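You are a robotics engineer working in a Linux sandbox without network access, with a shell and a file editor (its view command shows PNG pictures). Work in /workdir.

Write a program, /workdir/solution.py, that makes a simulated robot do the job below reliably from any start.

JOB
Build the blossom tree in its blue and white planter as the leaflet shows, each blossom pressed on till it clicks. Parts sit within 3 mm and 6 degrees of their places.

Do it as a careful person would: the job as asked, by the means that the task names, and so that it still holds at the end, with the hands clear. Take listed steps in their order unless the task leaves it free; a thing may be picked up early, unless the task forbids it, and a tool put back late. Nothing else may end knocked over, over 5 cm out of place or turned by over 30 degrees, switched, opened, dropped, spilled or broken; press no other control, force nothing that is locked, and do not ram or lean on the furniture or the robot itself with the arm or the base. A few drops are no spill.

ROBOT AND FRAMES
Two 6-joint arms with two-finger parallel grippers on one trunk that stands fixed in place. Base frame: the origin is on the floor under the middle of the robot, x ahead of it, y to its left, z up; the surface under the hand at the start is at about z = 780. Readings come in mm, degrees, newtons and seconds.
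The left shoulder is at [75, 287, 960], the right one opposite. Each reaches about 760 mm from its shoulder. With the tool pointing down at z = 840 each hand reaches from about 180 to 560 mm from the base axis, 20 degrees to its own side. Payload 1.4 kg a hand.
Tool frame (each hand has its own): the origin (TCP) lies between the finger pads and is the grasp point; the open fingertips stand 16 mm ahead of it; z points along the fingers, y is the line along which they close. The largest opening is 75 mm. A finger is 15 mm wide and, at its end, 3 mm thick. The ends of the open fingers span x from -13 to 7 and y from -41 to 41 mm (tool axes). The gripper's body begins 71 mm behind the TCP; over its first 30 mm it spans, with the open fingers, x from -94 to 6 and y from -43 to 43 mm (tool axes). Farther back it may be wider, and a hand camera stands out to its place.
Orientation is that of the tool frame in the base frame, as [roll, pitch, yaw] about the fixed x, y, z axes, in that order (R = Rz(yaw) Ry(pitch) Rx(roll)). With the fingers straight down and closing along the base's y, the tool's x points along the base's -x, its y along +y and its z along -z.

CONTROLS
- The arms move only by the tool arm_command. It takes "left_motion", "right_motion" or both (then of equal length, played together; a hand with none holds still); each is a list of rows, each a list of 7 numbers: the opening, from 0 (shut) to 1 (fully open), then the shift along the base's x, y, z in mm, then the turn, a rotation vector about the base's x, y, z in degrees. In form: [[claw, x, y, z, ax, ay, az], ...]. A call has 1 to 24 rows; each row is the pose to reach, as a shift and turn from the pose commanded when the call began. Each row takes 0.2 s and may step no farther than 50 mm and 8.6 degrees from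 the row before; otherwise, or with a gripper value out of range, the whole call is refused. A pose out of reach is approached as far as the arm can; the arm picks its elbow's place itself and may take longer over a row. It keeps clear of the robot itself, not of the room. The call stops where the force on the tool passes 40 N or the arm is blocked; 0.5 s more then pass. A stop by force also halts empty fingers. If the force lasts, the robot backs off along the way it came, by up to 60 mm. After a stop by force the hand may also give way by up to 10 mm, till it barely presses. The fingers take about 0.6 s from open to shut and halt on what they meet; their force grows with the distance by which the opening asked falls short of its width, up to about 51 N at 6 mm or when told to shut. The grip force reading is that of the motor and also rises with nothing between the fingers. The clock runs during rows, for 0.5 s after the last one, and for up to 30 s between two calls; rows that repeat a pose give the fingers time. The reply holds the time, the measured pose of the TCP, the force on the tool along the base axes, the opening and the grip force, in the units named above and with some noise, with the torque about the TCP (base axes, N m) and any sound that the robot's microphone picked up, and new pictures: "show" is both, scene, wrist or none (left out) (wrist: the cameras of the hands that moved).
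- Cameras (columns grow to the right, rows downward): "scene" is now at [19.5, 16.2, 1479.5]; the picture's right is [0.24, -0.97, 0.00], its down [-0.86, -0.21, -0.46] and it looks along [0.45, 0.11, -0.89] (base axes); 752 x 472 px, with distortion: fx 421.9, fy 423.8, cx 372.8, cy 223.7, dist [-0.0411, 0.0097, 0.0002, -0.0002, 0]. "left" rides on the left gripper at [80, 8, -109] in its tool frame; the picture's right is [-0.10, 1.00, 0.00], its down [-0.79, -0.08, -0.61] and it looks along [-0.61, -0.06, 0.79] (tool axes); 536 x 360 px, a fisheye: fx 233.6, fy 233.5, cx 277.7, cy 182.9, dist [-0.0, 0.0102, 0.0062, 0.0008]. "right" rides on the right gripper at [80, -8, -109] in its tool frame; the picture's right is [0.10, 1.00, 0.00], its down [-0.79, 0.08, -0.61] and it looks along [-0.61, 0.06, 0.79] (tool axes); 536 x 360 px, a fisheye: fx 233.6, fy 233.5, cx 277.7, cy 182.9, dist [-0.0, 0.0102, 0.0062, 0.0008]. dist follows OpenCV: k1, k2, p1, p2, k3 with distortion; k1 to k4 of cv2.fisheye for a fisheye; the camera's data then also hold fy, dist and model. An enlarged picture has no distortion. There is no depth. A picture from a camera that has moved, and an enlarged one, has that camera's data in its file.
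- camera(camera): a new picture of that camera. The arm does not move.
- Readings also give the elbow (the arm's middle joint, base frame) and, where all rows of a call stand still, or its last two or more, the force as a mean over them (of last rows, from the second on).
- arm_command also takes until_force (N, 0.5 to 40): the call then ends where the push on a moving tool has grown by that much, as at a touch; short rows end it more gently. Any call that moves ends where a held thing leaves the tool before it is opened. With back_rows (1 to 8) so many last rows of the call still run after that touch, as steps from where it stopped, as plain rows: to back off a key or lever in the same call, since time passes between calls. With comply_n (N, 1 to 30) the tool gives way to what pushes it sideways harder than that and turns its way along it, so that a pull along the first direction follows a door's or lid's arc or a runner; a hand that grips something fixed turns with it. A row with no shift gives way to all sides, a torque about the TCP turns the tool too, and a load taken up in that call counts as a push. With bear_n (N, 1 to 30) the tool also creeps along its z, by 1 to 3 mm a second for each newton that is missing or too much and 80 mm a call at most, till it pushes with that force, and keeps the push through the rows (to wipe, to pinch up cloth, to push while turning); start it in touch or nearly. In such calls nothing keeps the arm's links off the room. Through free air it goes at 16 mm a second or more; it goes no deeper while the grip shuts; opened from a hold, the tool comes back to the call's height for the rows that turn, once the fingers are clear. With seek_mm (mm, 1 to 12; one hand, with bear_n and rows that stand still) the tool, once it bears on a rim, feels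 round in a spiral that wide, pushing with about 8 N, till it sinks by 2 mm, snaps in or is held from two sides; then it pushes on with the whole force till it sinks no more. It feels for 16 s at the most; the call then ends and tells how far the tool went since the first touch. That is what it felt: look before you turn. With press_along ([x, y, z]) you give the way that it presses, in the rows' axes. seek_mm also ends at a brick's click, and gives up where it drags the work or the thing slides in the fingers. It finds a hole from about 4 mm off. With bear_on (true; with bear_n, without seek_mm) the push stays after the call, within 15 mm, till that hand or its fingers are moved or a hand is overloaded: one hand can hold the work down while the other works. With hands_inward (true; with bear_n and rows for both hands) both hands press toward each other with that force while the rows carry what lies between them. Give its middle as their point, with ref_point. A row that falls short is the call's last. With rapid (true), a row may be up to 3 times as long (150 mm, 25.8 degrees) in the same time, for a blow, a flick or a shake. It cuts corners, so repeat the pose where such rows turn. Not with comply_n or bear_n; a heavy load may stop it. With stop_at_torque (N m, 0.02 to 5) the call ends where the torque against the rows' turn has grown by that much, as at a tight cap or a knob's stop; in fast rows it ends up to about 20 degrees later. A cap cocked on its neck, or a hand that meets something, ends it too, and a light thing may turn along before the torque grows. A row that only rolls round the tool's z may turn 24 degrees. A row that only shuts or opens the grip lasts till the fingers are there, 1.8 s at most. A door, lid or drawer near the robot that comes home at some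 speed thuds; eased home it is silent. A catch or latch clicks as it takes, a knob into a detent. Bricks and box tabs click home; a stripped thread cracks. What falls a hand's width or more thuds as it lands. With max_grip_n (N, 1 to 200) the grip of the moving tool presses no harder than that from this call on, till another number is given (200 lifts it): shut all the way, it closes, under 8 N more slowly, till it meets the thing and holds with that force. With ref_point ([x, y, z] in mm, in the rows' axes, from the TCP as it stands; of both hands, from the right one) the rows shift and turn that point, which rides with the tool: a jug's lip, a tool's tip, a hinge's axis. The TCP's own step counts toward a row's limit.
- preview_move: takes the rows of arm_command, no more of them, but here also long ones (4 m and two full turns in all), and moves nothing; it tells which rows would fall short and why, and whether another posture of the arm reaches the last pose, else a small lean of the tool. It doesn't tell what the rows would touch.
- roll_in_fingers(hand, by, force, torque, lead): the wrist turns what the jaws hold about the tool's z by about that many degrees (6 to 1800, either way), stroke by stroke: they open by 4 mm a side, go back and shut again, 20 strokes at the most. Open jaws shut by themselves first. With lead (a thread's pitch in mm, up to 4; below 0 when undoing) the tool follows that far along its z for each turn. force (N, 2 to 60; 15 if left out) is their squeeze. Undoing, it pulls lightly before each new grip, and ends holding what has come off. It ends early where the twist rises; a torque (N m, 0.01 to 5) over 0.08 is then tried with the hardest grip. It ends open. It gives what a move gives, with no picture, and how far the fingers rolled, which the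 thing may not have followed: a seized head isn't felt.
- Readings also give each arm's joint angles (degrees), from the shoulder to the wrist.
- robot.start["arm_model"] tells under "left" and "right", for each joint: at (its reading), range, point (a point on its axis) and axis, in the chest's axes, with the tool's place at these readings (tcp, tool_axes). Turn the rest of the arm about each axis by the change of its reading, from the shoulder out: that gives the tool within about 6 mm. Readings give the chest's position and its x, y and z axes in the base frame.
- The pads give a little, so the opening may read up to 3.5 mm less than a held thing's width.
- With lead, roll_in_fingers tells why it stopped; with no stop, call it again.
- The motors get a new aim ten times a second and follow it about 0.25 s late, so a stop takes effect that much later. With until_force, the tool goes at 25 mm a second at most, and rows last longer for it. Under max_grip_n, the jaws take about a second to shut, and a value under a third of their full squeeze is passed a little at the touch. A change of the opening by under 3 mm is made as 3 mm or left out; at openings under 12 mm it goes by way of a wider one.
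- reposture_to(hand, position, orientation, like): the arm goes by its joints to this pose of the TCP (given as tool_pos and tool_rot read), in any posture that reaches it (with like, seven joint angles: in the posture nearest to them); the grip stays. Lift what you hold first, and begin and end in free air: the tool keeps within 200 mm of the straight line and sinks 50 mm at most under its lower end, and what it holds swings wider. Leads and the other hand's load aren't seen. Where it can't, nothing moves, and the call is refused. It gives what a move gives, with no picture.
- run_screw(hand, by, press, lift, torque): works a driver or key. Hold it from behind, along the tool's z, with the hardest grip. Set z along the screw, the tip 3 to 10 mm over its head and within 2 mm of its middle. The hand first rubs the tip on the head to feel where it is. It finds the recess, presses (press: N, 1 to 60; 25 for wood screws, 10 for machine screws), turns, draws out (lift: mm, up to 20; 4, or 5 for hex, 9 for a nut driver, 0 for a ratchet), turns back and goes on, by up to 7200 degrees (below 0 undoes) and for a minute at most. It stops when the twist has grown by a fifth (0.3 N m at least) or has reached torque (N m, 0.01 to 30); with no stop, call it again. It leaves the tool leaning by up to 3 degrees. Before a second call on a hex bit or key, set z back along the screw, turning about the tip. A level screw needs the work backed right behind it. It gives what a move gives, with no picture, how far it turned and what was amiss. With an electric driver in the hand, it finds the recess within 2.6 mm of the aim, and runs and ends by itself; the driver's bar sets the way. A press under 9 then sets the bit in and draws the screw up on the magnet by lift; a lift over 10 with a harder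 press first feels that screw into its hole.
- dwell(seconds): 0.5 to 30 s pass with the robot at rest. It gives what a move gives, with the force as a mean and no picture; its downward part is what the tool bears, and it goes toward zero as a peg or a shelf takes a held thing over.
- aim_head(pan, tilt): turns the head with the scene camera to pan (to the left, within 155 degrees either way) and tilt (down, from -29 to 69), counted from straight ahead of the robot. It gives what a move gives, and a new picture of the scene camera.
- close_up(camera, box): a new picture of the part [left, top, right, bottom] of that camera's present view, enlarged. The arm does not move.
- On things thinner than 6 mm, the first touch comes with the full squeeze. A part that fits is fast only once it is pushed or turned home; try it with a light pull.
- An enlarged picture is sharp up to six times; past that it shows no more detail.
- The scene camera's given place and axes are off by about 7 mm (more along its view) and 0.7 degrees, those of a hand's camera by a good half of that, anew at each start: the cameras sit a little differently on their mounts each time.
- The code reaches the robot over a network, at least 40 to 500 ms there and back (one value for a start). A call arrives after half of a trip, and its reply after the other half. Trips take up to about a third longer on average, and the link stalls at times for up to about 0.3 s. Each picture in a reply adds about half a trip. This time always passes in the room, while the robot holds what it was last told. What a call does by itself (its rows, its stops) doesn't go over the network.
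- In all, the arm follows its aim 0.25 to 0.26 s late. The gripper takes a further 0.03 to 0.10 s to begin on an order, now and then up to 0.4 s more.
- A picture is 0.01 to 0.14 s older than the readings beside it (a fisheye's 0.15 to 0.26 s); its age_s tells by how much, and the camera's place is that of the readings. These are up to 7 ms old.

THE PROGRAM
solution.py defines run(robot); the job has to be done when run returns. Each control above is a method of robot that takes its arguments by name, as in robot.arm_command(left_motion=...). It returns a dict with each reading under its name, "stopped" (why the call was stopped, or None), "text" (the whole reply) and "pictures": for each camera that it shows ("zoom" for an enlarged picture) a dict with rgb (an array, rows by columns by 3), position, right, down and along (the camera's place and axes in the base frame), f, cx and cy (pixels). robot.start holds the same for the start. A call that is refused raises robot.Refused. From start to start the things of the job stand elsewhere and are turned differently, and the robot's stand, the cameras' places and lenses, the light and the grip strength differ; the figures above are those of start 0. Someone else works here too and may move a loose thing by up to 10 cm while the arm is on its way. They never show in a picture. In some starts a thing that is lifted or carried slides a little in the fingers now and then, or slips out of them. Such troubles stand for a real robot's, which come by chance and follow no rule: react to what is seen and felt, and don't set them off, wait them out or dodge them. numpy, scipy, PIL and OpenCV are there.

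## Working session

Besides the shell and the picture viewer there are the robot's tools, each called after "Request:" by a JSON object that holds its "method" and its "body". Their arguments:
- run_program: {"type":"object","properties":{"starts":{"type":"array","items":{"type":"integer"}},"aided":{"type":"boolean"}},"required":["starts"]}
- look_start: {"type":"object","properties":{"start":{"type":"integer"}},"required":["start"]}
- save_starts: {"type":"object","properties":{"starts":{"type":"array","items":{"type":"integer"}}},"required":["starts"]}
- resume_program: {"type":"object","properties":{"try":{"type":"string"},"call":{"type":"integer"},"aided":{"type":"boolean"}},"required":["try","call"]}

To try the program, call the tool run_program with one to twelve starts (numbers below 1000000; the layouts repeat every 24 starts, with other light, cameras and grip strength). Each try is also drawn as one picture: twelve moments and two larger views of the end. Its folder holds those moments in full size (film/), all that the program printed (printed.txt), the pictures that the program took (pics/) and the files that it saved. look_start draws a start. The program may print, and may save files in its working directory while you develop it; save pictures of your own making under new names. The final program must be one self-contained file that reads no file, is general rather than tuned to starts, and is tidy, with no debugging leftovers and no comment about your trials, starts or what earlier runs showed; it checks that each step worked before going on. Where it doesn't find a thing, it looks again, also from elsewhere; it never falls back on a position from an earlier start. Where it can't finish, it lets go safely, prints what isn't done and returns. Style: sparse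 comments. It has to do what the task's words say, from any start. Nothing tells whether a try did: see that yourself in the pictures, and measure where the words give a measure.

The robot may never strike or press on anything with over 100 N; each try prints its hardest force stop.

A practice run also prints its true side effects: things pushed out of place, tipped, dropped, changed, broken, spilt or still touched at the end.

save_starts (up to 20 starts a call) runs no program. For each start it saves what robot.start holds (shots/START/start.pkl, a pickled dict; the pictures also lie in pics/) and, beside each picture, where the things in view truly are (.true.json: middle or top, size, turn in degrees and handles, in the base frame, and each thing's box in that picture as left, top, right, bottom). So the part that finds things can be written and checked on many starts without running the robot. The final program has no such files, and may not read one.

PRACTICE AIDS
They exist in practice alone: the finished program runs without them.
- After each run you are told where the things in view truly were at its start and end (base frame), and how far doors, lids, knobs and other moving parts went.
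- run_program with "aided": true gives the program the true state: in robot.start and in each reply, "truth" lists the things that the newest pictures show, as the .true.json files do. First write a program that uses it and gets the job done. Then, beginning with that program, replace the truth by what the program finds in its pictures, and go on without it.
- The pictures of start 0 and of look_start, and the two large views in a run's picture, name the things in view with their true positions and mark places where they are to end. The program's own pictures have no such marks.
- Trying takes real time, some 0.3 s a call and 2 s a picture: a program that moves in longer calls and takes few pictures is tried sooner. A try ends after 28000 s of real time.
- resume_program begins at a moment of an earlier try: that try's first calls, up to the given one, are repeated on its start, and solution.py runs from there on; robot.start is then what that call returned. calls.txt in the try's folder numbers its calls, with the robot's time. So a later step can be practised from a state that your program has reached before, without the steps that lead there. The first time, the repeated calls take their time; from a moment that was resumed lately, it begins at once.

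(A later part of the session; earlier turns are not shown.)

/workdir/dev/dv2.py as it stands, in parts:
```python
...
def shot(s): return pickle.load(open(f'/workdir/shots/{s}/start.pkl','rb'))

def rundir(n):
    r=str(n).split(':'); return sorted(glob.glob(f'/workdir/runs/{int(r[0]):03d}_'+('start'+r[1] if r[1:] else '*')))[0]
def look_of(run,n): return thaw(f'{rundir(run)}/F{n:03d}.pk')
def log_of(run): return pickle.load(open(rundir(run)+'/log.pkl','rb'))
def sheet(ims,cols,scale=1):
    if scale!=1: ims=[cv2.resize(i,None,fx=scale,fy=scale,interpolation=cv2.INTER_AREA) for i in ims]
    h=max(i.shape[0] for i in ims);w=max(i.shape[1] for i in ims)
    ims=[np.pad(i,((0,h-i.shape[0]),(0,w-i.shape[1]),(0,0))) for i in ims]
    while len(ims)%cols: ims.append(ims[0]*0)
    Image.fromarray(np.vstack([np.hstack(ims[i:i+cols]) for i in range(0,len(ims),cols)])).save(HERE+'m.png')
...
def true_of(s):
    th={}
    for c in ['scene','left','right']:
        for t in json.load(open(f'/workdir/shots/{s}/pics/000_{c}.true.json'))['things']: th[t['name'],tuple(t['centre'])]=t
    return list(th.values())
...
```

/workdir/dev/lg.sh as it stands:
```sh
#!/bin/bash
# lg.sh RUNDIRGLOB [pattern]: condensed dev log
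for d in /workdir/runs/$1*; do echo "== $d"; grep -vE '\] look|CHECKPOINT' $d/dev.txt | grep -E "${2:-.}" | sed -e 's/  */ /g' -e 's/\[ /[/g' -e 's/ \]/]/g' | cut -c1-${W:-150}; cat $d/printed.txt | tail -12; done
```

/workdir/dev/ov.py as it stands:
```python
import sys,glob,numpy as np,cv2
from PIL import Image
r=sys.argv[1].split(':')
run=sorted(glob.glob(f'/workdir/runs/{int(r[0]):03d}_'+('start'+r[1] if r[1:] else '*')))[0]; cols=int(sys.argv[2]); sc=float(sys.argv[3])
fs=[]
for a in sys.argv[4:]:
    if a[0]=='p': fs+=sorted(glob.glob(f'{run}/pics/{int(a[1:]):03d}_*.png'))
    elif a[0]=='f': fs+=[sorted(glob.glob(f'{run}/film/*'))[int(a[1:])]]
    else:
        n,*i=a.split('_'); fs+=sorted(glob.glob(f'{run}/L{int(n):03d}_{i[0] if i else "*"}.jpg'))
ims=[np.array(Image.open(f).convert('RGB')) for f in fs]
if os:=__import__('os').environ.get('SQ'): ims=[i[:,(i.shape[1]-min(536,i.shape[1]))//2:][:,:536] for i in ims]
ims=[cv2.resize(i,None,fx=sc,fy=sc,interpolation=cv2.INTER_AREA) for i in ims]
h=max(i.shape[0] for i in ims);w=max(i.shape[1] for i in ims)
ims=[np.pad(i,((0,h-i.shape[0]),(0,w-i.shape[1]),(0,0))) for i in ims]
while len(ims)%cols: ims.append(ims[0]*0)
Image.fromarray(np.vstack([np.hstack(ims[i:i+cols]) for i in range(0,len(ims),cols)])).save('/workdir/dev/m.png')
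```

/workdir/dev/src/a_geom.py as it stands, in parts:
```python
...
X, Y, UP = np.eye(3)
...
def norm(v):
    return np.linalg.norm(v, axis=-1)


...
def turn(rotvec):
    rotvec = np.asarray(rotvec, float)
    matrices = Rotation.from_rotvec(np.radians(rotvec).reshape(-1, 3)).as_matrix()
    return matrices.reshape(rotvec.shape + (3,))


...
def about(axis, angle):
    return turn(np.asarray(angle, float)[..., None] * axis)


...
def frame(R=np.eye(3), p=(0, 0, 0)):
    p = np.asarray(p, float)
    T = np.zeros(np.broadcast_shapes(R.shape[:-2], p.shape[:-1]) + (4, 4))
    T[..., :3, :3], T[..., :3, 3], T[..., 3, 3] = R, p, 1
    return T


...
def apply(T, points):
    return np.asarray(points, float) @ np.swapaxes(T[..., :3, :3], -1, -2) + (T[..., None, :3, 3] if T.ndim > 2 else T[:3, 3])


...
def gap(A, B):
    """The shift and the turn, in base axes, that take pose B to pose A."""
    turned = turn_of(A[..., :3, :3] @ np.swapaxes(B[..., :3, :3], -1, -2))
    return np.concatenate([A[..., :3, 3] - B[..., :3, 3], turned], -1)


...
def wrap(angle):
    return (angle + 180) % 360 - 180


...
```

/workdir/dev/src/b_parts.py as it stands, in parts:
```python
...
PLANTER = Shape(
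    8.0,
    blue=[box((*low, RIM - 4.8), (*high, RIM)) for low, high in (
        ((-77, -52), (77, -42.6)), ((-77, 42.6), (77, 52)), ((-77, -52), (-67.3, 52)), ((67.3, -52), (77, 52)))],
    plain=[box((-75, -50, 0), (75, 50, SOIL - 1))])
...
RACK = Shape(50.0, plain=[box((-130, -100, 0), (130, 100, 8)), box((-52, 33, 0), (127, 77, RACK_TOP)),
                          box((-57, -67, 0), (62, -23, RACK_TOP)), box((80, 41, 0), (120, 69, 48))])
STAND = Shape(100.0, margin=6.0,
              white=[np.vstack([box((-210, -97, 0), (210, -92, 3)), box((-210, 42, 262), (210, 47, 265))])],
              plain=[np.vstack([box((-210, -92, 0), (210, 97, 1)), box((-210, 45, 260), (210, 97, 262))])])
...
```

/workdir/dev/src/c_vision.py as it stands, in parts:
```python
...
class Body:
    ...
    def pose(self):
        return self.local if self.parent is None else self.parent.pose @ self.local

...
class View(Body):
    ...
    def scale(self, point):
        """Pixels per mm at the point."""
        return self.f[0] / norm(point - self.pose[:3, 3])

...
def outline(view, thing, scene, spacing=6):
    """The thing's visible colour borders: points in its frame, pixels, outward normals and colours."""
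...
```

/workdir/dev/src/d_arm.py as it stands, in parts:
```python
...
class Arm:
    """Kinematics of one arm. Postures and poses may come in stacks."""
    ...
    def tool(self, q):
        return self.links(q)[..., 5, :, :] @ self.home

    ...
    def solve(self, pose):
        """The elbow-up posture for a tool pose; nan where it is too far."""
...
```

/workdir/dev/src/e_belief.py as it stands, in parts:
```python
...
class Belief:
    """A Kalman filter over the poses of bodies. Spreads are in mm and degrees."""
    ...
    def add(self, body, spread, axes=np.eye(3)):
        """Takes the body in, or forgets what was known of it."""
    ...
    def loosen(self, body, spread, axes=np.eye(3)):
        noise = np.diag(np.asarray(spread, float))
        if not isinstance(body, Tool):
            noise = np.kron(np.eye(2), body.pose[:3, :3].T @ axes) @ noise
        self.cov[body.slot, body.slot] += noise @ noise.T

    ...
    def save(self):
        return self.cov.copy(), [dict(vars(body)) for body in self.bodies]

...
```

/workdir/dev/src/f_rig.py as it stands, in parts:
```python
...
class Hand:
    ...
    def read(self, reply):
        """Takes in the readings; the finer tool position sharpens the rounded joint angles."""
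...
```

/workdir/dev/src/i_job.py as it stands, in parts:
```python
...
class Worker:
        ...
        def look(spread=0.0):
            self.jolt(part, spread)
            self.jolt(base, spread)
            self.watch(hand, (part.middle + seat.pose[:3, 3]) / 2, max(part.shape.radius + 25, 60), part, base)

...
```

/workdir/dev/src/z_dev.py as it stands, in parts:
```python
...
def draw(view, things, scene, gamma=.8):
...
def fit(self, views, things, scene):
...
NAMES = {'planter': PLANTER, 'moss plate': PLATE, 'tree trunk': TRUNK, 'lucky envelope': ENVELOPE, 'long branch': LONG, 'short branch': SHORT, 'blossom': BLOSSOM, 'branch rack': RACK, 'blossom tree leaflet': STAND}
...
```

```bash
cd /workdir/dev; cat > y1.py <<'E'
from dv2 import *
import re
b,views,things,scene=look_of('28:2',1)
v=views[0]
for o in scene: print(o.name,o.shape.radius,[len(outline(v,t,[o])[0]) for t in things])
for run in ('28:2','28:1'):
  ns=[int(m) for m in re.findall(r'look(\d+) .*finger',open(rundir(run)+'/dev.txt').read())]
  for n in ns[:26]:
    b,views,things,scene=look_of(run,n)
    v=views[0]; cam=v.parent; cam.local=cam.nominal; v.local=frame(v.local[:3,:3])
    F=[t for t in things if t.name=='finger']
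    B=Belief(); l0=[f.local for f in F]
    for body in b.bodies: body.slot=None
    for f in F: B.add(f,[3,3,3,.01,.01,.01])
    r=B.fit([v],F,[s for s in scene if s.name])
    print(run,n,cam.name,'w %.1f'%(2*l0[0][1,3]),'gy %.2f'%F[0].pose[2,1],[gap(f.local,l)[:3].round(1) for f,l in zip(F,l0)],[round(r.get(f,0),2) for f in F])
E
python3 y1.py | sed 's/array//g'
```

```text
finger 68.11387523845637 [94, 92]
finger 68.11387523845637 [94, 92]
 127.13083811569874 [0, 0]
 166.23813772473827 [94, 92]
 179.8421687599043 [94, 92]
 102.01950762681946 [94, 92]
finger 68.11387523845637 [94, 92]
finger 68.11387523845637 [94, 92]
 127.13083811569874 [94, 92]
 154.33631071087677 [94, 92]
 152.99274979777104 [94, 92]
 98.77384708952921 [94, 92]
28:2 21 left w 42.2 gy 0.00 [([ 3. , -0.1,  3.1]), ([ 3.6, -0.5,  1.1])] [0.52, 0.86]
28:2 22 left w 42.2 gy -0.00 [([0., 0., 0.]), ([ 3.9, -0.4,  0.1])] [0.0, 0.76]
28:2 46 left w 42.2 gy 0.01 [([3.3, 0.3, 1.8]), ([ 3.6, -0.5,  1.1])] [0.6, 0.86]
28:2 47 left w 25.1 gy 0.18 [([ 3.7, -0.1,  1. ]), ([ 3.2, -0.4,  1.4])] [0.65, 0.8]
28:2 48 left w 25.1 gy 0.16 [([ 3.6, -0.2,  0.8]), ([ 3.4, -0.4,  0.9])] [0.75, 0.77]
28:2 64 left w 23.2 gy 0.13 [([3.7, 0.2, 0.7]), ([ 3.2, -0.5,  1.2])] [0.78, 0.8]
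28:2 65 left w 44.5 gy -0.01 [([-5. , -0.3, -6.6]), ([-2.2, -0.2, -3.4])] [0.61, 0.55]
28:2 66 left w 44.5 gy -0.00 [([0., 0., 0.]), ([-2.8, -0.8, -4. ])] [0.0, 0.46]
28:2 111 left w 41.0 gy -0.00 [([1.5, 0.2, 0.1]), ([0., 0., 0.])] [0.46, 0.0]
28:2 112 left w 44.1 gy -0.01 [([-5.4, -0.1, -6.4]), ([-3.1, -0.7, -4.2])] [0.52, 0.5]
28:2 113 left w 44.1 gy 0.00 [([-4.8,  0.2, -6.7]), ([-2.3, -0.8, -3.7])] [0.41, 0.4]
28:1 1 left w 75.0 gy 0.01 [([ 2.9, -3.1, -0.9]), ([ 2.2, -3.8, -0. ])] [0.9, 0.84]
28:1 2 right w 75.0 gy 0.00 [([-1.5,  1.1, -0.8]), ([-1.5,  1.6, -1.2])] [0.73, 0.71]
28:1 23 right w 42.0 gy -0.00 [([-0.7,  0.7, -2.8]), ([-1.6,  1.2, -0.9])] [0.88, 0.67]
28:1 24 right w 42.0 gy -0.00 [([ 0. ,  0.3, -4. ]), ([-2.1,  0.9, -0.6])] [0.75, 0.81]
28:1 40 right w 41.2 gy -0.00 [([-0.9,  0.7, -2.3]), ([-2. ,  1.8, -1.6])] [0.79, 0.45]
28:1 41 right w 41.2 gy -0.00 [([-0.9,  0.7, -2.3]), ([-2. ,  1.8, -1.6])] [0.79, 0.45]
28:1 42 right w 41.2 gy -0.00 [([-0.9,  0.7, -2.3]), ([-2. ,  1.8, -1.6])] [0.79, 0.45]
28:1 43 right w 41.2 gy -0.00 [([-0.9,  0.7, -2.3]), ([-2. ,  1.8, -1.6])] [0.79, 0.45]
28:1 44 left w 26.0 gy 0.25 [([ 1.4, -3.2,  0.1]), ([ 0.4, -3.7,  1.3])] [0.66, 0.83]
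28:1 45 left w 26.0 gy 0.24 [([ 1.2, -3.1, -0.1]), ([ 1.3, -3.6,  0.5])] [0.67, 0.86]
28:1 54 left w 23.8 gy 0.21 [([ 1.4, -3.2,  0.2]), ([ 0.7, -3.8,  1.3])] [0.75, 0.85]
28:1 55 left w 43.8 gy -0.00 [([-2.7, -3. , -3.9]), ([-2.1, -3.1, -3.8])] [0.43, 0.57]
28:1 56 left w 43.8 gy 0.01 [([ 1.8, -3. ,  1. ]), ([0., 0., 0.])] [0.4, 0.0]
28:1 69 left w 40.8 gy -0.00 [([ 1.4, -3. ,  0.9]), ([ 1.4, -3.7,  0.4])] [0.7, 0.6]
28:1 70 left w 26.2 gy -0.52 [([ 2. , -3.3, -0.5]), ([ 2.2, -3.6, -0.6])] [0.86, 0.65]
28:1 71 left w 26.2 gy -0.52 [([ 2. , -3.2, -0.2]), ([ 2.3, -3.7, -0.6])] [0.88, 0.66]
28:1 91 left w 22.0 gy -0.43 [([ 2.4, -3.3, -1.2]), ([ 2. , -3.8,  0.1])] [0.86, 0.91]
28:1 92 left w 26.0 gy 0.06 [([ 1.7, -3.2, -0.9]), ([ 1.4, -3.7,  0.3])] [0.84, 0.92]
28:1 93 left w 26.0 gy 0.06 [([ 1.7, -3.2, -0.9]), ([ 1.4, -3.7,  0.3])] [0.84, 0.92]
28:1 94 left w 26.0 gy 0.06 [([ 1.7, -3.2, -0.9]), ([ 1.4, -3.7,  0.3])] [0.84, 0.92]
28:1 99 right w 26.4 gy -0.58 [([-2.1,  1.1, -0.2]), ([-1.9,  1.2, -2.8])] [0.95, 0.66]
28:1 100 right w 26.4 gy -0.58 [([-2.1,  1.1, -0.2]), ([-1.9,  1.2, -2.8])] [0.95, 0.66]
28:1 101 right w 26.4 gy -0.58 [([-2.1,  1.1, -0.2]), ([-1.9,  1.2, -2.8])] [0.95, 0.66]
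28:1 102 right w 26.4 gy -0.58 [([-1.1,  0.9, -1.8]), ([-1.4,  1.1, -3.5])] [0.83, 0.58]
28:1 103 right w 26.4 gy -0.58 [([-1.1,  0.9, -1.8]), ([-1.4,  1.1, -3.5])] [0.83, 0.58]
28:1 104 right w 26.4 gy -0.58 [([-1.1,  0.9, -1.8]), ([-1.4,  1.1, -3.5])] [0.83, 0.58]
```

```bash
cd /workdir/dev; cat > y1.py <<'E'
from dv2 import *
ims=[]
for n in (82,113,176):
    b,views,things,scene=look_of('28:2',n)
    P=[t for t in things if t.name=='planter'][0]; l0=P.local
    b.loosen(P,[5,5,5,3,3,3])
    r=b.fit(views,[P],scene); r=b.fit(views,[P],scene)
    print(n,r.values(),gap(P.local,l0), views[0].scale(P.middle))
    ims.append(draw(views[0],things,scene))
sheet(ims,3)
E
python3 y1.py
```

```text
82 dict_values([0.9459459459459459]) [-0.27 -0.57  0.15 -0.02 -0.03 -0.08] 2.7848416024879126
113 dict_values([0.4016393442622951]) [ 1.21  7.59 -0.47 -1.19  0.39 -3.27] 3.0616935811674693
176 dict_values([0.5639097744360902]) [-1.38  1.39  0.83  0.33 -0.94  0.94] 2.7962559848705077
```

View /workdir/dev/m.png

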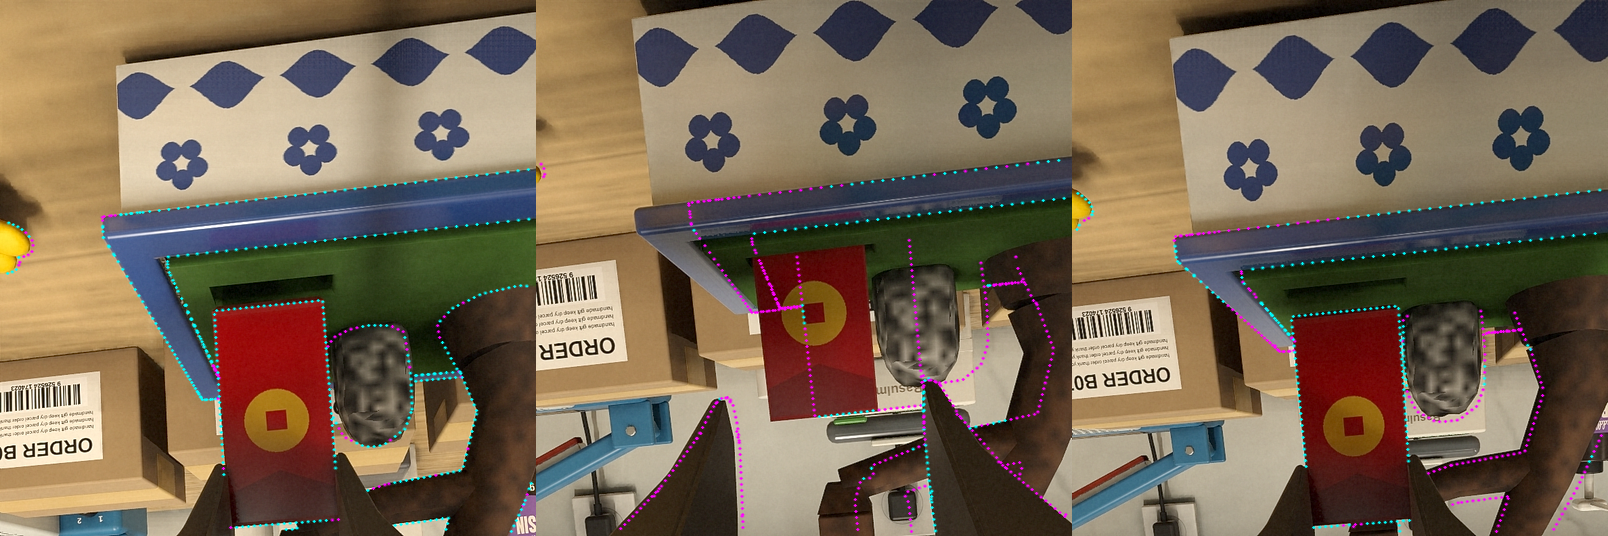

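```bash
cd /workdir/dev; cat > tr.py <<'E'
from dv2 import *
L=log_of(sys.argv[1]); last={}
thr=float(sys.argv[2]) if sys.argv[2:] else 2
for e in L:
    T=e.get('truth'); 
    if not T: continue
    T=T['things'] if isinstance(T,dict) else T
    for t in T:
        k=t['name']
        if k in('blossom',): continue
        if k in NAMES and NAMES[k] not in (PLANTER,RACK,STAND): continue
        if sum(u['name']==k for u in T)>1: continue
        c=np.array(t['centre'])
        if k in last and (norm(c-last[k][1])>thr or abs(wrap(t['yaw']-last[k][2]))>thr): print(last[k][0],'->',e['n'],k,last[k][1],last[k][2],'->',c,t['yaw'],t.get('tilt'))
        last[k]=(e['n'],c,t['yaw'])
E
python3 tr.py 28:1; ./lg.sh 028_start1 'PLAN|TROUB|FOUND|left|PINCH|spotter|STOP|survey|lifted' | sed -n 1,45p
```

```text
156 -> 157 branch rack [443. 330. 804.] -102.0 -> [428. 335. 815.] -101.0 5
158 -> 159 planter [525.   1. 806.] -96.0 -> [539. -36. 806.] -102.0 0
158 -> 159 branch rack [428. 335. 815.] -101.0 -> [566. 146. 866.] -92.0 30
121 -> 159 parcel [645.  60. 805.] -90.0 -> [709.  45. 805.] -101.0 0
164 -> 168 branch rack [567. 146. 866.] -92.0 -> [553. 175. 819.] -91.0 6
223 -> 224 branch rack [553. 174. 818.] -91.0 -> [547. 171. 820.] -92.0 6
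223 -> 224 charm mould [660. 265. 794.] 90.0 -> [659. 264. 797.] 91.0 9
164 -> 261 parcel [709.  45. 805.] -101.0 -> [645. -80. 810.] -90.0 0
225 -> 261 branch rack [547. 171. 820.] -92.0 -> [544. 172. 819.] -92.0 5
225 -> 272 charm mould [659. 264. 797.] 91.0 -> [661. 266. 795.] 90.0 5
263 -> 313 parcel [645. -80. 810.] -90.0 -> [ 645. -210.  815.] -90.0 0
326 -> 352 parcel [ 645. -210.  815.] -90.0 -> [645. -80. 810.] -90.0 0
355 -> 425 parcel [645. -80. 810.] -90.0 -> [ 645. -210.  815.] -90.0 0
== /workdir/runs/028_start1
[16] survey True []
[18] PLAN moss plate right 0.5 26 [17.17 5.3 28.2] [-0.25 0.43 -0.87] goal
[30] lifted [-0.6 -0.4 -1.9] 27.2
[37] spotter [35.15 4.74 145.18 -35.85 85.55 -46.99] 0.87
[54] left [-0.54 1.28 0.21 -0.44 -0.09 0.15]
[54] PLAN trunk left 1.4 10 [20.01 -4.16 123.56] [0.31 0.54 -0.78] goal
[71] lifted [1.1 0. 1.] 9.8
[81] spotter [44.96 10.17 149.85 -49.47 95.06 -88.42] 0.89
[107] left [0.27 -0.28 0.27 0.01 0.04 0.08]
[107] PLAN envelope left 2.6 28 [0. -8.52 52.52] [0. 0.82 -0.57] goal
[120] lifted [-1.5 0.3 -0.1] 27.2
[124] spotter [8.15 4.29 137.92 -19.41 45.35 -28.74] 0.83
[145] left [0.59 0.74 0.35 -0.36 0.22 0.61]
[145] PLAN long branch left 1.1 9 [-43.96 0.24 27.46] [-0.05 0.51 -0.86] goal
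[157] lifted [0.4 -1.1 -5.5] 8.0
[162] TROUBLE the trunk is not where it was expected
[167] FOUND trunk trunk(-9,-0,1|-0,1/0)
[167] PLAN long branch left 0.6 8 [-44.54 -1.49 31.11] [0.26 0.38 -0.89] goal
[172] spotter [14.84 -8.42 129.19 -1.88 50.46 -68.8] 0.86
[202] left [-0.25 0.08 0.06 0.73 -2.73 -0.09]
[202] PLAN short branch left 2.4 10 [6.31 -39.27 37.91] [0.17 0.62 -0.77] goal
[208] TROUBLE the short branch is not where it was expected
[215] FOUND short branch short(-9,-1,-1|-0,8/9)
[215] PLAN short branch right 0.7 9 [33.7 2.26 26.84] [-0.43 0.39 -0.82] goal
[224] lifted [2.8 1.5 -3.7] 8.0
[228] TROUBLE the short branch is not where it was expected
[234] FOUND short branch short(-11,-1,-1|1,23/25)
[234] PLAN short branch right 0.8 8 [36.24 5.31 25.89] [-0.66 0.16 -0.73] goal
[258] left [-0.02 0.06 -0.48 1.06 2.81 -0.46]
[258] PLAN blossom left 0.6 31 [-3.66 5.04 22.29] [0.29 -0.4 -0.87] goal
[270] lifted [0. 0. -0.7] 31.0
[276] spotter [53.5 -9.83 160.41 -52.7 123.28 95.51] 0.53
[295] left [-0.06 -0.66 1.25 0.28 0.11 -0.75]
[295] PINCH left 2.6 34 [0.25 0.94 -0.21] [-0.97 0.26 0.]
[310] left [-0.05 -0.13 0.05 -0.17 -0.3 142.71]
[310] PLAN blossom right 0.0 31 [-5.03 1.64 23.05] [0.36 -0.12 -0.92] goal
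[324] lifted [-0.4 0.1 -1.4] 31.0
[331] spotter [19.98 5.91 105.13 18.19 37.86 -82.98] 0.58
[350] left [-0.2 -0.24 1.24 0.4 -0.13 -0.79]
[350] PINCH left 1.8 32 [0.49 0.85 -0.21] [-0.87 0.5 0.]
[365] left [-0.09 0.06 -0.11 0.18 -1.02 141.56]
[365] PLAN blossom left 1.9 31 [0. 6.23 22.29] [-0. -0.5 -0.87] goal
[379] lifted [1.1 -0.6 -0.3] 31.0
[387] spotter [24.69 6.56 150.07 -60.11 75.11 85.89] 0.53
```

```bash
cd /workdir/dev; grep -E '^\[(14[6-9]|15[0-9]|22[0-6])\] ' /workdir/runs/028_start1/dev.txt | cut -c1-200; python3 - <<'E'
from dv2 import *
L=log_of('28:1')
for e in L:
    if e['n'] in (154,155,156,157,158,222,223,224,225):
        T=e.get('truth') or []
        T=T['things'] if isinstance(T,dict) else T
        print(e['n'],e['call'],e.get('left_tool_pos'),e.get('left_tool_rot'),e.get('left_wrist_force'),e.get('left_torque'),e.get('right_wrist_force'),[(t['name'],t['centre'],t['yaw'],t['tilt']) for t in T if t['name'] in ('long branch','branch rack','short branch')])
E
```

```text
[150] look70 0.3s long branch:0.97(0.2,0.1) short branch:0.97(0.1,0.2) finger:0.00 finger:0.58
[153] look71 0.3s long branch:0.99(0.1,0.0) finger:0.00 finger:0.90 short branch:0.98(0.1,0.1)
[154] grasp err [-0.27 -0.01 -0.87]
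[155] width 8.0 8.78
[156] look72 0.0s long branch:0.95(1.2,1.8)
[157] lifted [ 0.4 -1.1 -5.5] 8.0
[158] look73 0.0s long branch:0.93(1.3,1.5)
[220] look102 0.1s planter:1.00(0.1,0.0) moss plate:0.00(0.0,0.0) short branch:0.79(0.1,0.1) finger:0.87 finger:0.65
[220] look103 0.1s planter:1.00(0.1,0.0) moss plate:0.00(0.0,0.0) short branch:0.79(0.5,0.3) finger:0.87 finger:0.65
[220] look104 0.1s planter:1.00(0.1,0.0) moss plate:0.00(0.0,0.0) short branch:0.78(0.6,0.3) finger:0.87 finger:0.65
[221] grasp err [ 0.19 -0.07  0.01]
[222] width 8.0 8.92
[223] look105 0.1s planter:1.00(0.0,0.0) short branch:0.70(0.4,1.1)
[223] look106 0.1s planter:1.00(0.0,0.0) short branch:0.73(0.5,1.1)
[223] look107 0.1s planter:1.00(0.0,0.0) short branch:0.74(1.5,1.1)
[223] look108 0.1s planter:1.00(0.1,0.0) short branch:0.44(2.5,4.9)
[223] look109 0.1s planter:1.00(0.0,0.0) short branch:0.00(0.2,0.0)
[223] look110 0.1s planter:1.00(0.0,0.0) short branch:0.00(0.2,0.0)
[223] look111 0.1s planter:1.00(0.0,0.0) short branch:0.00(0.2,0.0)
[223] look112 0.1s planter:1.00(0.0,0.0) short branch:0.00(0.2,0.0)
[223] look113 0.1s planter:1.00(0.0,0.0) short branch:0.00(0.2,0.0)
[224] lifted [ 2.8  1.5 -3.7] 8.0
[225] look114 0.1s planter:1.00(0.0,0.1) short branch:0.63(0.6,1.8)
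[225] look115 0.1s planter:1.00(0.0,0.1) short branch:0.63(1.3,1.9)
[225] look116 0.1s planter:1.00(0.0,0.1) short branch:0.62(2.6,2.2)
[225] look117 0.1s planter:1.00(0.0,0.1) short branch:0.00(0.0,0.0)
[225] look118 0.1s planter:1.00(0.0,0.1) short branch:0.00(0.0,0.0)
[225] look119 0.1s planter:1.00(0.0,0.1) short branch:0.00(0.0,0.0)
[225] look120 0.1s planter:1.00(0.0,0.1) short branch:0.00(0.0,0.0)
[225] look121 0.1s planter:1.00(0.0,0.1) short branch:0.00(0.0,0.0)
[225] look122 0.1s planter:1.00(0.0,0.1) short branch:0.00(0.0,0.0)
154 arm_command [410.5, 417.8, 847.1] [-148.3, 6.1, -106.7] [0.2, 0.2, -1.1] [0.02, 0.02, 0.01] [0.4, 0.4, 0.9] [('long branch', [404.0, 406.0, 837.0], -102.0, 3), ('short branch', [373.0, 284.0, 831.0], -101.0, 3), ('branch rack', [443.0, 330.0, 804.0], -102.0, 0)]
155 arm_command [409.5, 417.9, 847.1] [-148.5, 6.6, -107.5] [-0.8, 0.2, 1.2] [0.31, 0.0, 0.12] [0.2, 0.9, 0.2] [('long branch', [403.0, 406.0, 837.0], -102.0, 3), ('short branch', [373.0, 284.0, 831.0], -101.0, 3), ('branch rack', [443.0, 330.0, 804.0], -102.0, 0)]
156 close_up None None None None None [('long branch', [403.0, 406.0, 837.0], -102.0, 3), ('short branch', [373.0, 284.0, 831.0], -101.0, 3), ('branch rack', [443.0, 330.0, 804.0], -102.0, 0)]
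157 arm_command [396.9, 420.1, 865.4] [-152.8, 6.7, -107.3] [0.4, -1.1, -5.5] [0.34, 0.04, 0.02] [0.1, -0.1, -0.5] [('long branch', [390.0, 408.0, 854.0], -101.0, 2), ('short branch', [361.0, 287.0, 845.0], -101.0, 5), ('branch rack', [428.0, 335.0, 815.0], -101.0, 5)]
158 close_up None None None None None [('long branch', [390.0, 408.0, 854.0], -101.0, 2), ('short branch', [361.0, 287.0, 844.0], -101.0, 5), ('branch rack', [428.0, 335.0, 815.0], -101.0, 5)]
222 arm_command [360.7, 408.8, 1117.9] [-179.6, 49.3, -159.8] [0.0, -0.6, -0.1] [-0.01, -0.04, -0.01] [-0.4, -1.5, 0.6] [('long branch', [554.0, 70.0, 909.0], -103.0, 3), ('short branch', [490.0, 116.0, 837.0], -92.0, 8), ('branch rack', [553.0, 174.0, 818.0], -91.0, 5)]
223 close_up None None None None None [('long branch', [554.0, 70.0, 909.0], -103.0, 3), ('short branch', [490.0, 116.0, 837.0], -92.0, 8), ('branch rack', [553.0, 174.0, 818.0], -91.0, 5)]
224 arm_command [360.7, 408.7, 1118.1] [-179.6, 49.4, -159.8] [0.3, 0.5, 0.2] [0.0, 0.04, -0.01] [2.8, 1.5, -3.7] [('long branch', [554.0, 70.0, 909.0], -103.0, 3), ('short branch', [484.0, 113.0, 841.0], -93.0, 6), ('branch rack', [547.0, 171.0, 820.0], -92.0, 6)]
225 close_up None None None None None [('long branch', [554.0, 70.0, 909.0], -103.0, 3), ('short branch', [484.0, 113.0, 841.0], -93.0, 6), ('branch rack', [547.0, 171.0, 820.0], -92.0, 6)]
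```

```bash
cd /workdir/dev; cat > y2.py <<'E'
from dv2 import *
ims=[]
for s in range(24):
    im=np.full((260,520,3),255,np.uint8)
    def P(p): return np.c_[260-p[:,1]*.33,260-(p[:,0]-60)*.33].astype(np.int32)
    for t in true_of(s):
        sz=np.array(t['size']); c=np.array(t['centre'])
        cor=apply(frame(about(UP,t['yaw']),c),np.array([[1,1,0],[1,-1,0],[-1,-1,0],[-1,1,0]])*sz/2)
        top=c[2]+sz[2]/2-780
        job=t['name'] in NAMES
        if c[2]>1100 or c[2]<700: continue
        cv2.polylines(im,[P(cor)],True,(0,120,0) if job else (255,0,0),1)
        if not job: cv2.putText(im,'%d'%top,tuple(P(c[None])[0]-(8,-3)),0,.33,(0,0,0),1)
    cv2.putText(im,str(s),(5,255),0,.6,(0,0,255),2); im[-1]=0; im[:,-1]=0
    ims.append(im)
sheet(ims,4,1)
import collections
C=collections.Counter(t['name'] for s in range(24) for t in true_of(s) if t['centre'][0]<620 and t['name'] not in NAMES); print(C)
E
python3 y2.py
```

```text
Counter({'parcel': 24, 'blossom board': 23, 'bead pouch': 6, 'thank-you card': 3, 'ink pad': 3})
```

View /workdir/dev/m.png

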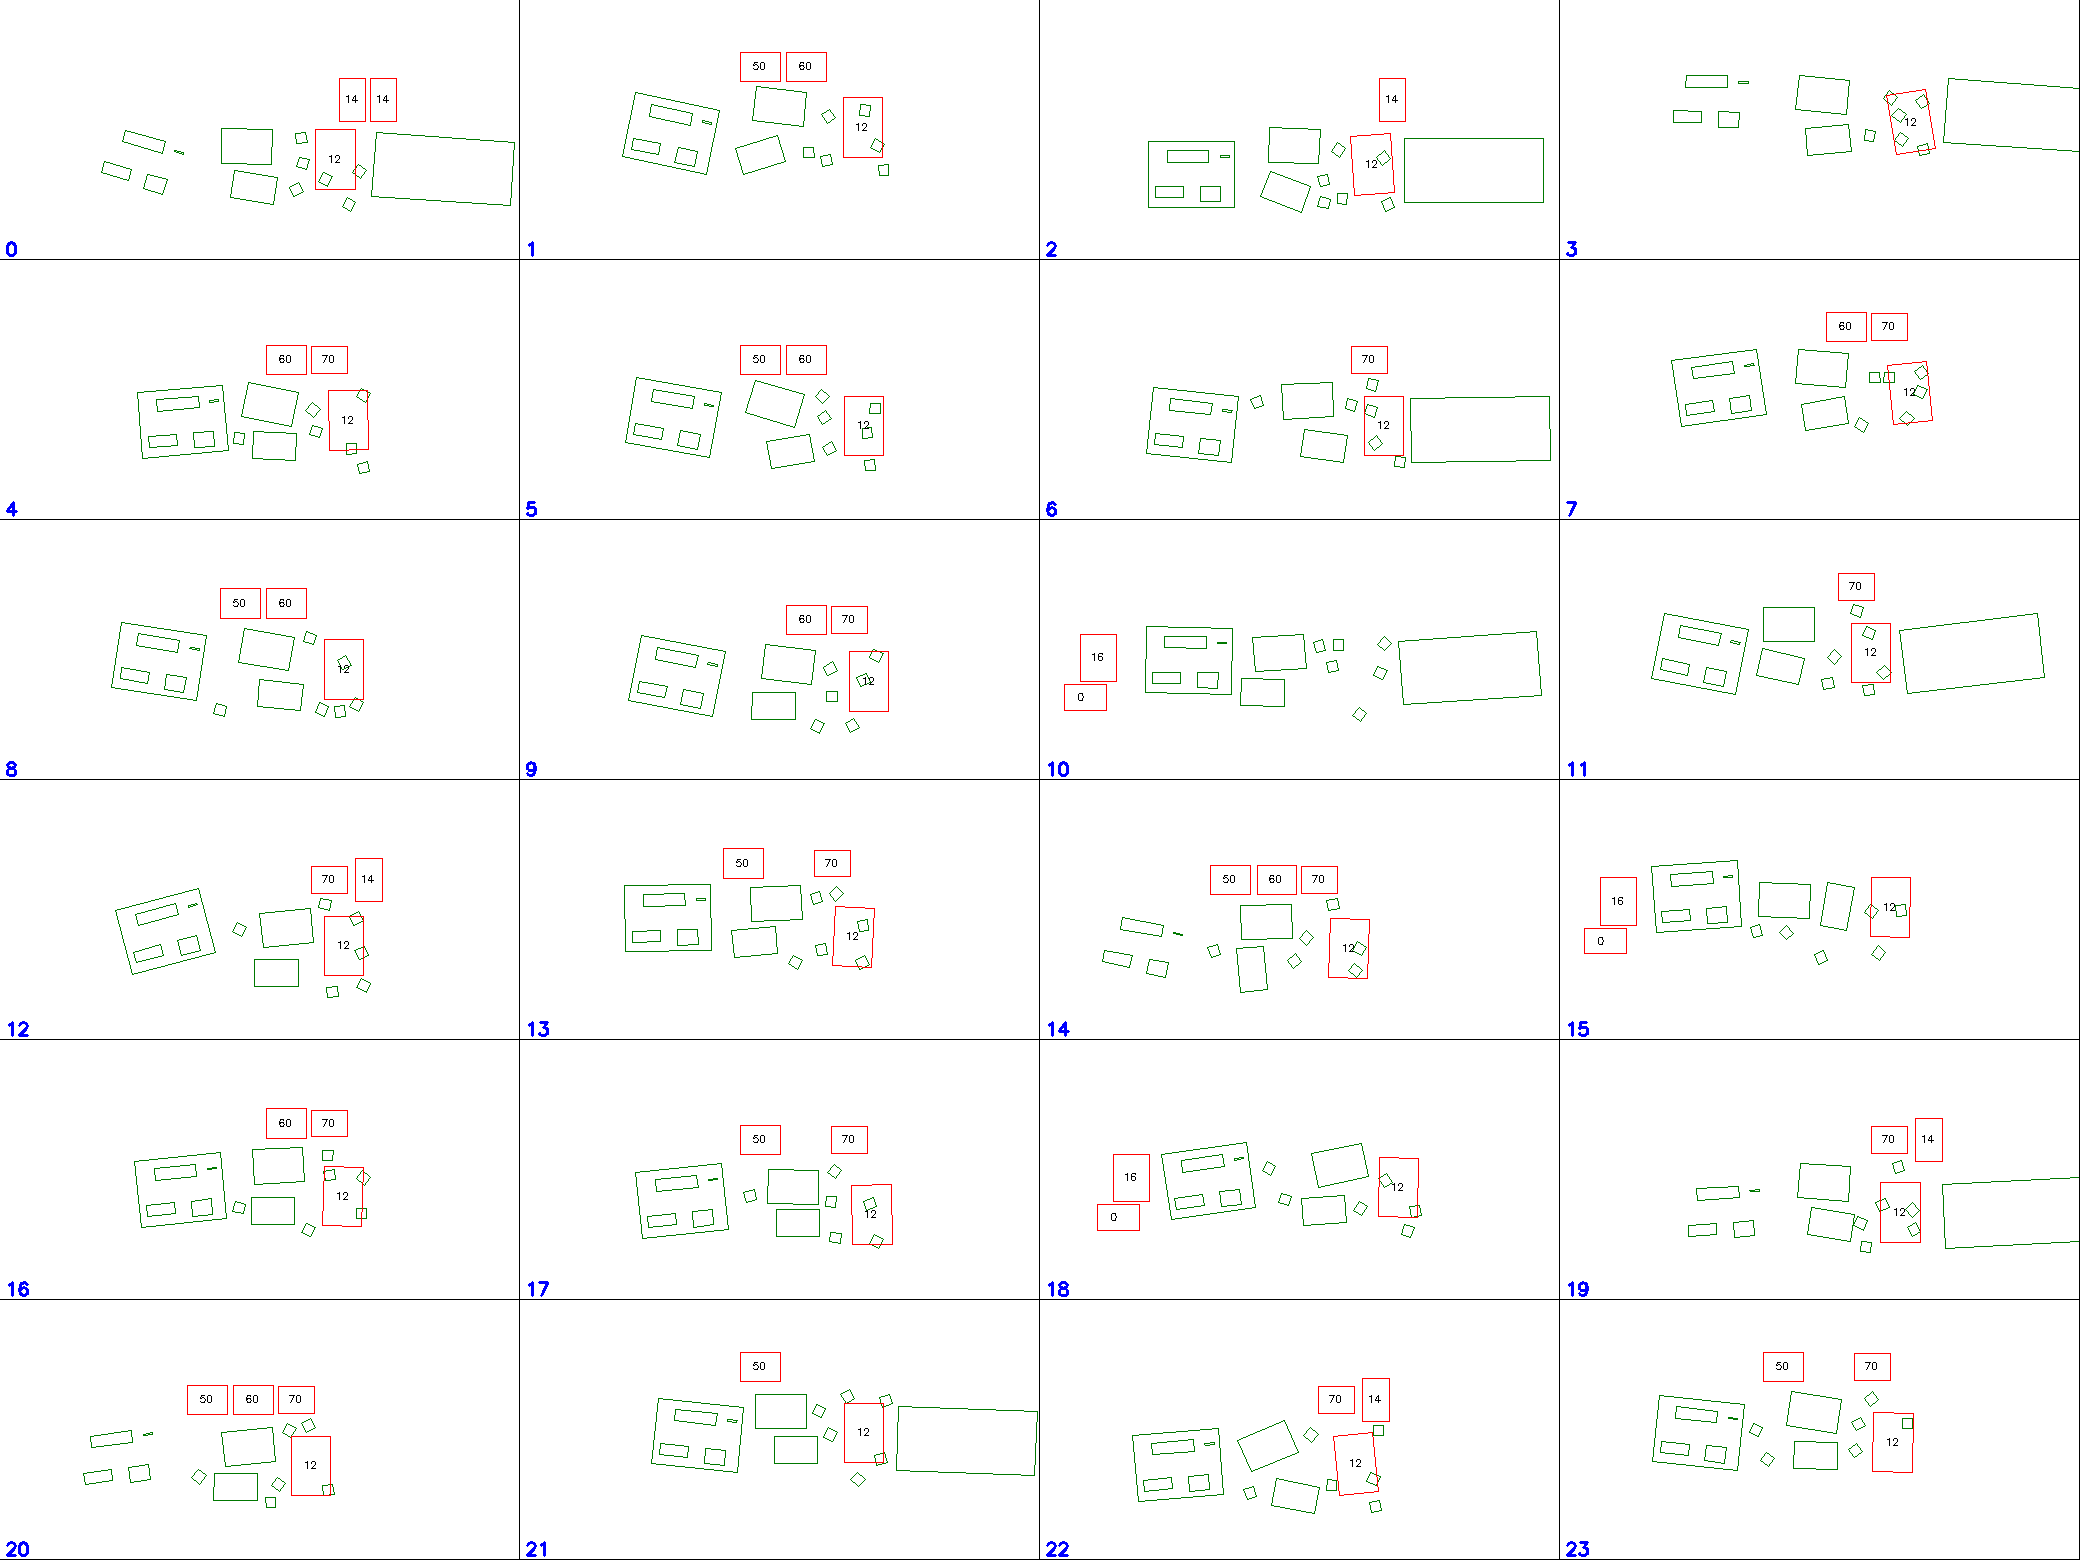

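```bash
cd /workdir/dev; cat > y3.py <<'E'
from dv2 import *
st=shot(1); A={s:Arm(st,s) for s in ('left','right')}
for run in sys.argv[1:]:
    L=log_of(run); prev=None
    for e in L:
        if 'move' not in e: continue
        side,q0,goal,q,aim,sense,bias,held=e['move']
        p0,pg,p=[A[side].tool(x)[:3,3] for x in (q0,goal,q)]
        if held and pg[2]-p0[2]>10 and norm((pg-p0)[:2])<2: print(run,e['n'],side,held,'lift %.0f'%(pg[2]-p0[2]),p-pg,e[side+'_wrist_force'])
E
python3 y3.py 28:1 28:2 27 26 2>&1 | tail -32
```

```text
28:1 30 right moss plate lift 23 [-2.27 -3.25 -8.95] [-0.6, -0.4, -1.9]
28:1 71 left trunk lift 46 [-3.29  0.09 -4.97] [1.1, 0.0, 1.0]
28:1 120 left envelope lift 35 [-0.29  0.81  1.96] [-1.5, 0.3, -0.1]
28:1 157 left long branch lift 34 [-12.12   2.51 -15.53] [0.4, -1.1, -5.5]
28:1 224 right short branch lift 34 [ -4.61  -2.69 -29.01] [2.8, 1.5, -3.7]
28:1 230 right short branch lift 26 [-0.23  0.02 -1.2 ] [-2.8, -0.6, -1.8]
28:1 270 left blossom lift 26 [-1.    0.41 -4.53] [0.0, 0.0, -0.7]
28:1 324 right blossom lift 26 [-2.11 -0.29 -9.01] [-0.4, 0.1, -1.4]
28:1 379 left blossom lift 26 [-1.52  2.39 -5.72] [1.1, -0.6, -0.3]
28:1 436 right blossom lift 26 [-2.12 -0.71 -0.17] [1.2, -0.1, -0.4]
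28:1 484 right blossom lift 26 [-0.73 -0.19  0.95] [0.0, 0.6, -0.2]
28:1 501 right blossom lift 10 [ 0.74  0.83 -5.53] [-0.5, 0.1, -0.8]
28:1 528 right blossom lift 26 [-1.05  0.41 -1.88] [-1.1, 0.0, -1.3]
28:2 27 left moss plate lift 24 [-3.74  5.01 -4.22] [-0.3, -0.1, -0.9]
28:2 72 left trunk lift 46 [-3.83 -0.53 -1.89] [-0.3, -0.9, -1.6]
28:2 137 left envelope lift 34 [-0.2  -0.06  3.86] [-1.1, 0.3, 0.3]
28:2 187 left envelope lift 34 [-0.    0.31 -1.26] [-0.6, 0.9, -0.8]
28:2 198 left envelope lift 26 [ 0.4   0.19 -1.23] [0.2, -0.5, -1.1]
28:2 214 left envelope lift 26 [ 0.45 -0.37  0.22] [-0.9, -0.5, -0.8]
28:2 228 left envelope lift 26 [ 0.29 -0.03 -0.25] [0.7, 0.5, 0.2]
28:2 242 left envelope lift 26 [-0.01  0.4  -0.37] [0.0, 0.1, -0.2]
28:2 254 left envelope lift 26 [ 0.1   0.27 -0.18] [0.3, -0.2, -0.5]
28:2 268 left envelope lift 26 [ 0.38 -0.28 -0.25] [-0.3, 0.1, -1.2]
28:2 284 left envelope lift 26 [ 0.36  0.33 -0.43] [-0.1, -0.1, -0.1]
28:2 298 left envelope lift 26 [ 0.48 -0.19  0.27] [-1.1, -0.3, 0.6]
28:2 312 left envelope lift 26 [ 0.74 -0.66  0.27] [-0.4, -0.7, -0.1]
26 244 left blossom lift 30 [-1.33  1.77 -5.07] [-2.3, 1.1, -0.6]
26 290 left blossom lift 30 [-0.88  1.   -5.84] [1.5, -2.1, 0.3]
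```

```bash
cd /workdir/dev; grep -E '^\[(7[0-3]|17[3-9]|18[0-3]|23[6-9]|24[0-2])\] look' /workdir/runs/028_start1/dev.txt | cut -c1-30 | tr '\n' ' '; SQ=1 python3 ov.py 28:1 4 0.85 47 73 114_0 82 
```

```text
[70] look46 0.3s trunk:0.99(0. [176] look85 0.8s planter:1.00 [180] look86 0.4s planter:0.98 [238] look137 0.4s planter:0.9 [241] look138 0.4s planter:1.0 
```

View /workdir/dev/m.png

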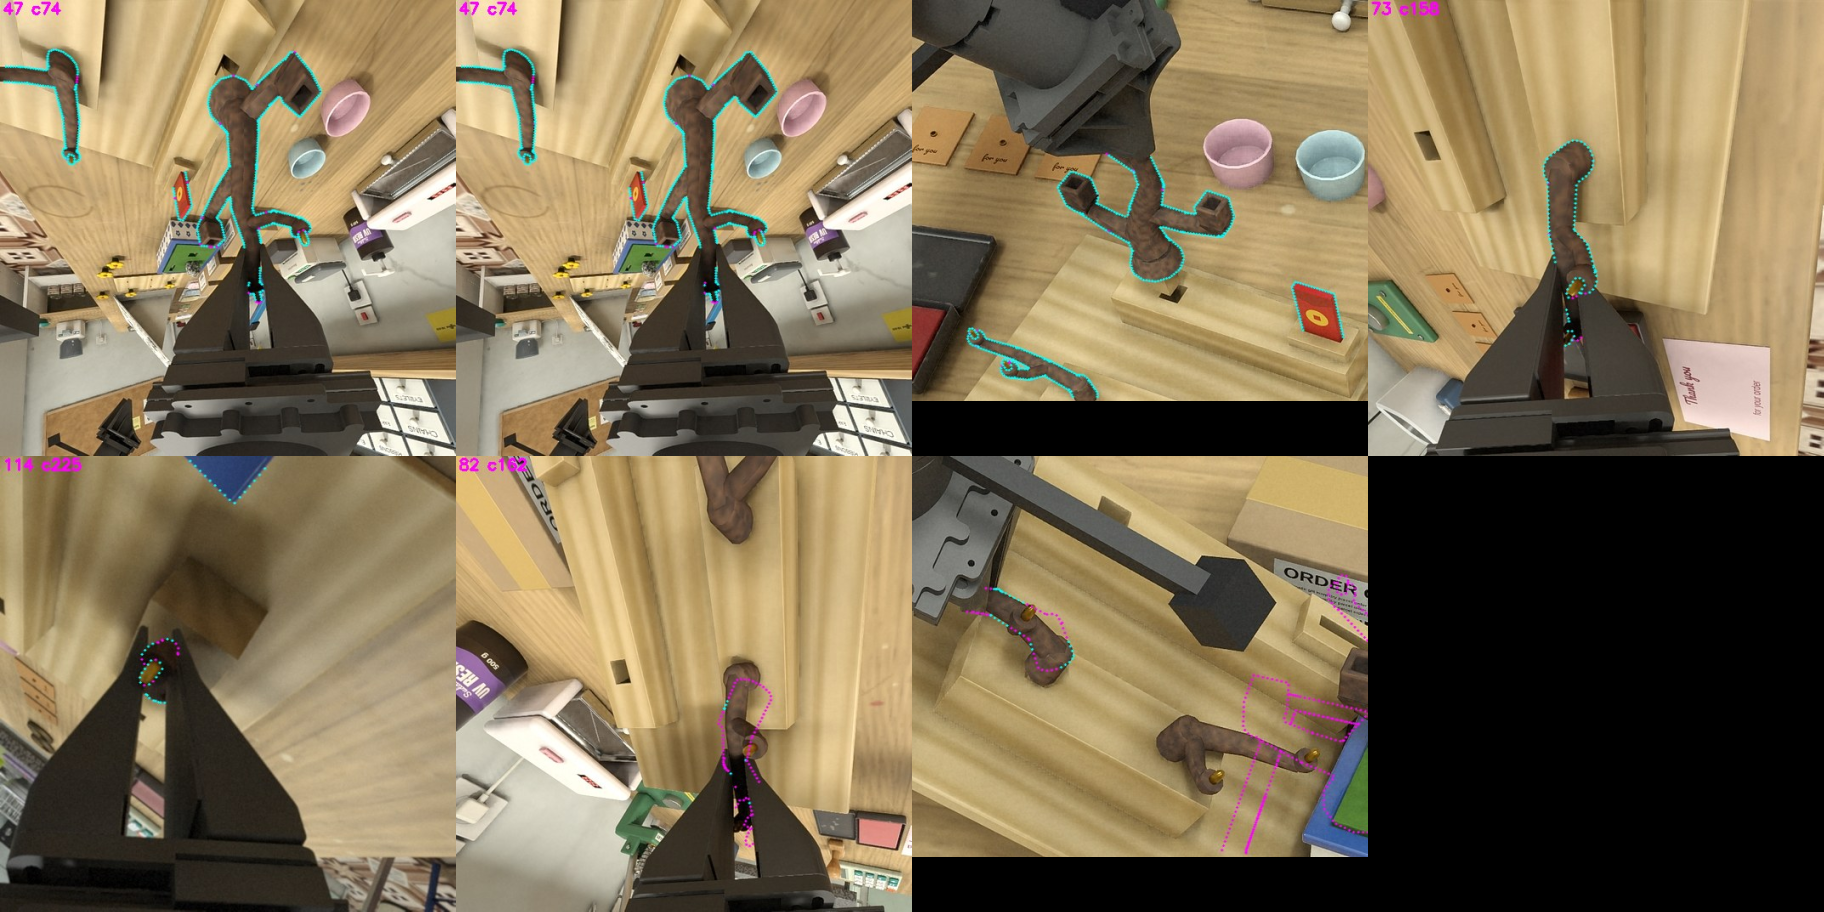

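```bash
cd /workdir/dev; cat > y4.py <<'E'
from dv2 import *
st=shot(1); A={s:Arm(st,s) for s in ('left','right')}
def moves(run):
    out=[]
    for e in log_of(run):
        if 'move' not in e: continue
        side,q0,goal,q,aim,sense,bias,held=e['move']; arm=A[side]
        rows=np.array(e['kw'][side+'_motion'])[:,1:]
        if len(rows)<6: continue
        Tl=arm.tool(aim); R0=turn(rows[-1,3:]).T@Tl[:3,:3]; p0=Tl[:3,3]-rows[-1,:3]
        Q=arm.solve(frame(turn(rows[:,3:])@R0,p0+rows[:,:3]))
        lead=Q[-2]-q; run_=((Q[-2]-Q[max(0,len(Q)-10):-2])*sense).max(0)
        out.append((e['n'],side,q,lead,sense,run_,np.abs(Q[-4]-Q[-5]),held))
    return out
if __name__=='__main__':
    im=np.full((6*170,1900,3),255,np.uint8); x=0
    for run,side in (('28:1','left'),('28:1','right'),('28:2','left')):
        for n,s,q,lead,sense,r,v,held in moves(run):
            if s!=side: continue
            x+=6
            for j in range(6):
                if r[j]>1.0: cv2.circle(im,(x,int(j*170+85-np.clip(lead[j],-2.8,2.8)*30)),3 if v[j]<.6 else 1,(255,0,0) if sense[j]>0 else (0,0,255),-1)
                cv2.circle(im,(x,int(j*170+85-(q[j]-[20,10,110,20,90,0][j])*.8)),1,(0,160,0),-1)
        x+=20; im[:,x-10]=0
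    for j in range(6):
        im[j*170]=0
        for k in(-1,0,1): im[j*170+85+30*k,::4]=120
    Image.fromarray(im[:,:x]).save('m.png')
E
python3 y4.py
```

```text
(no output)
```

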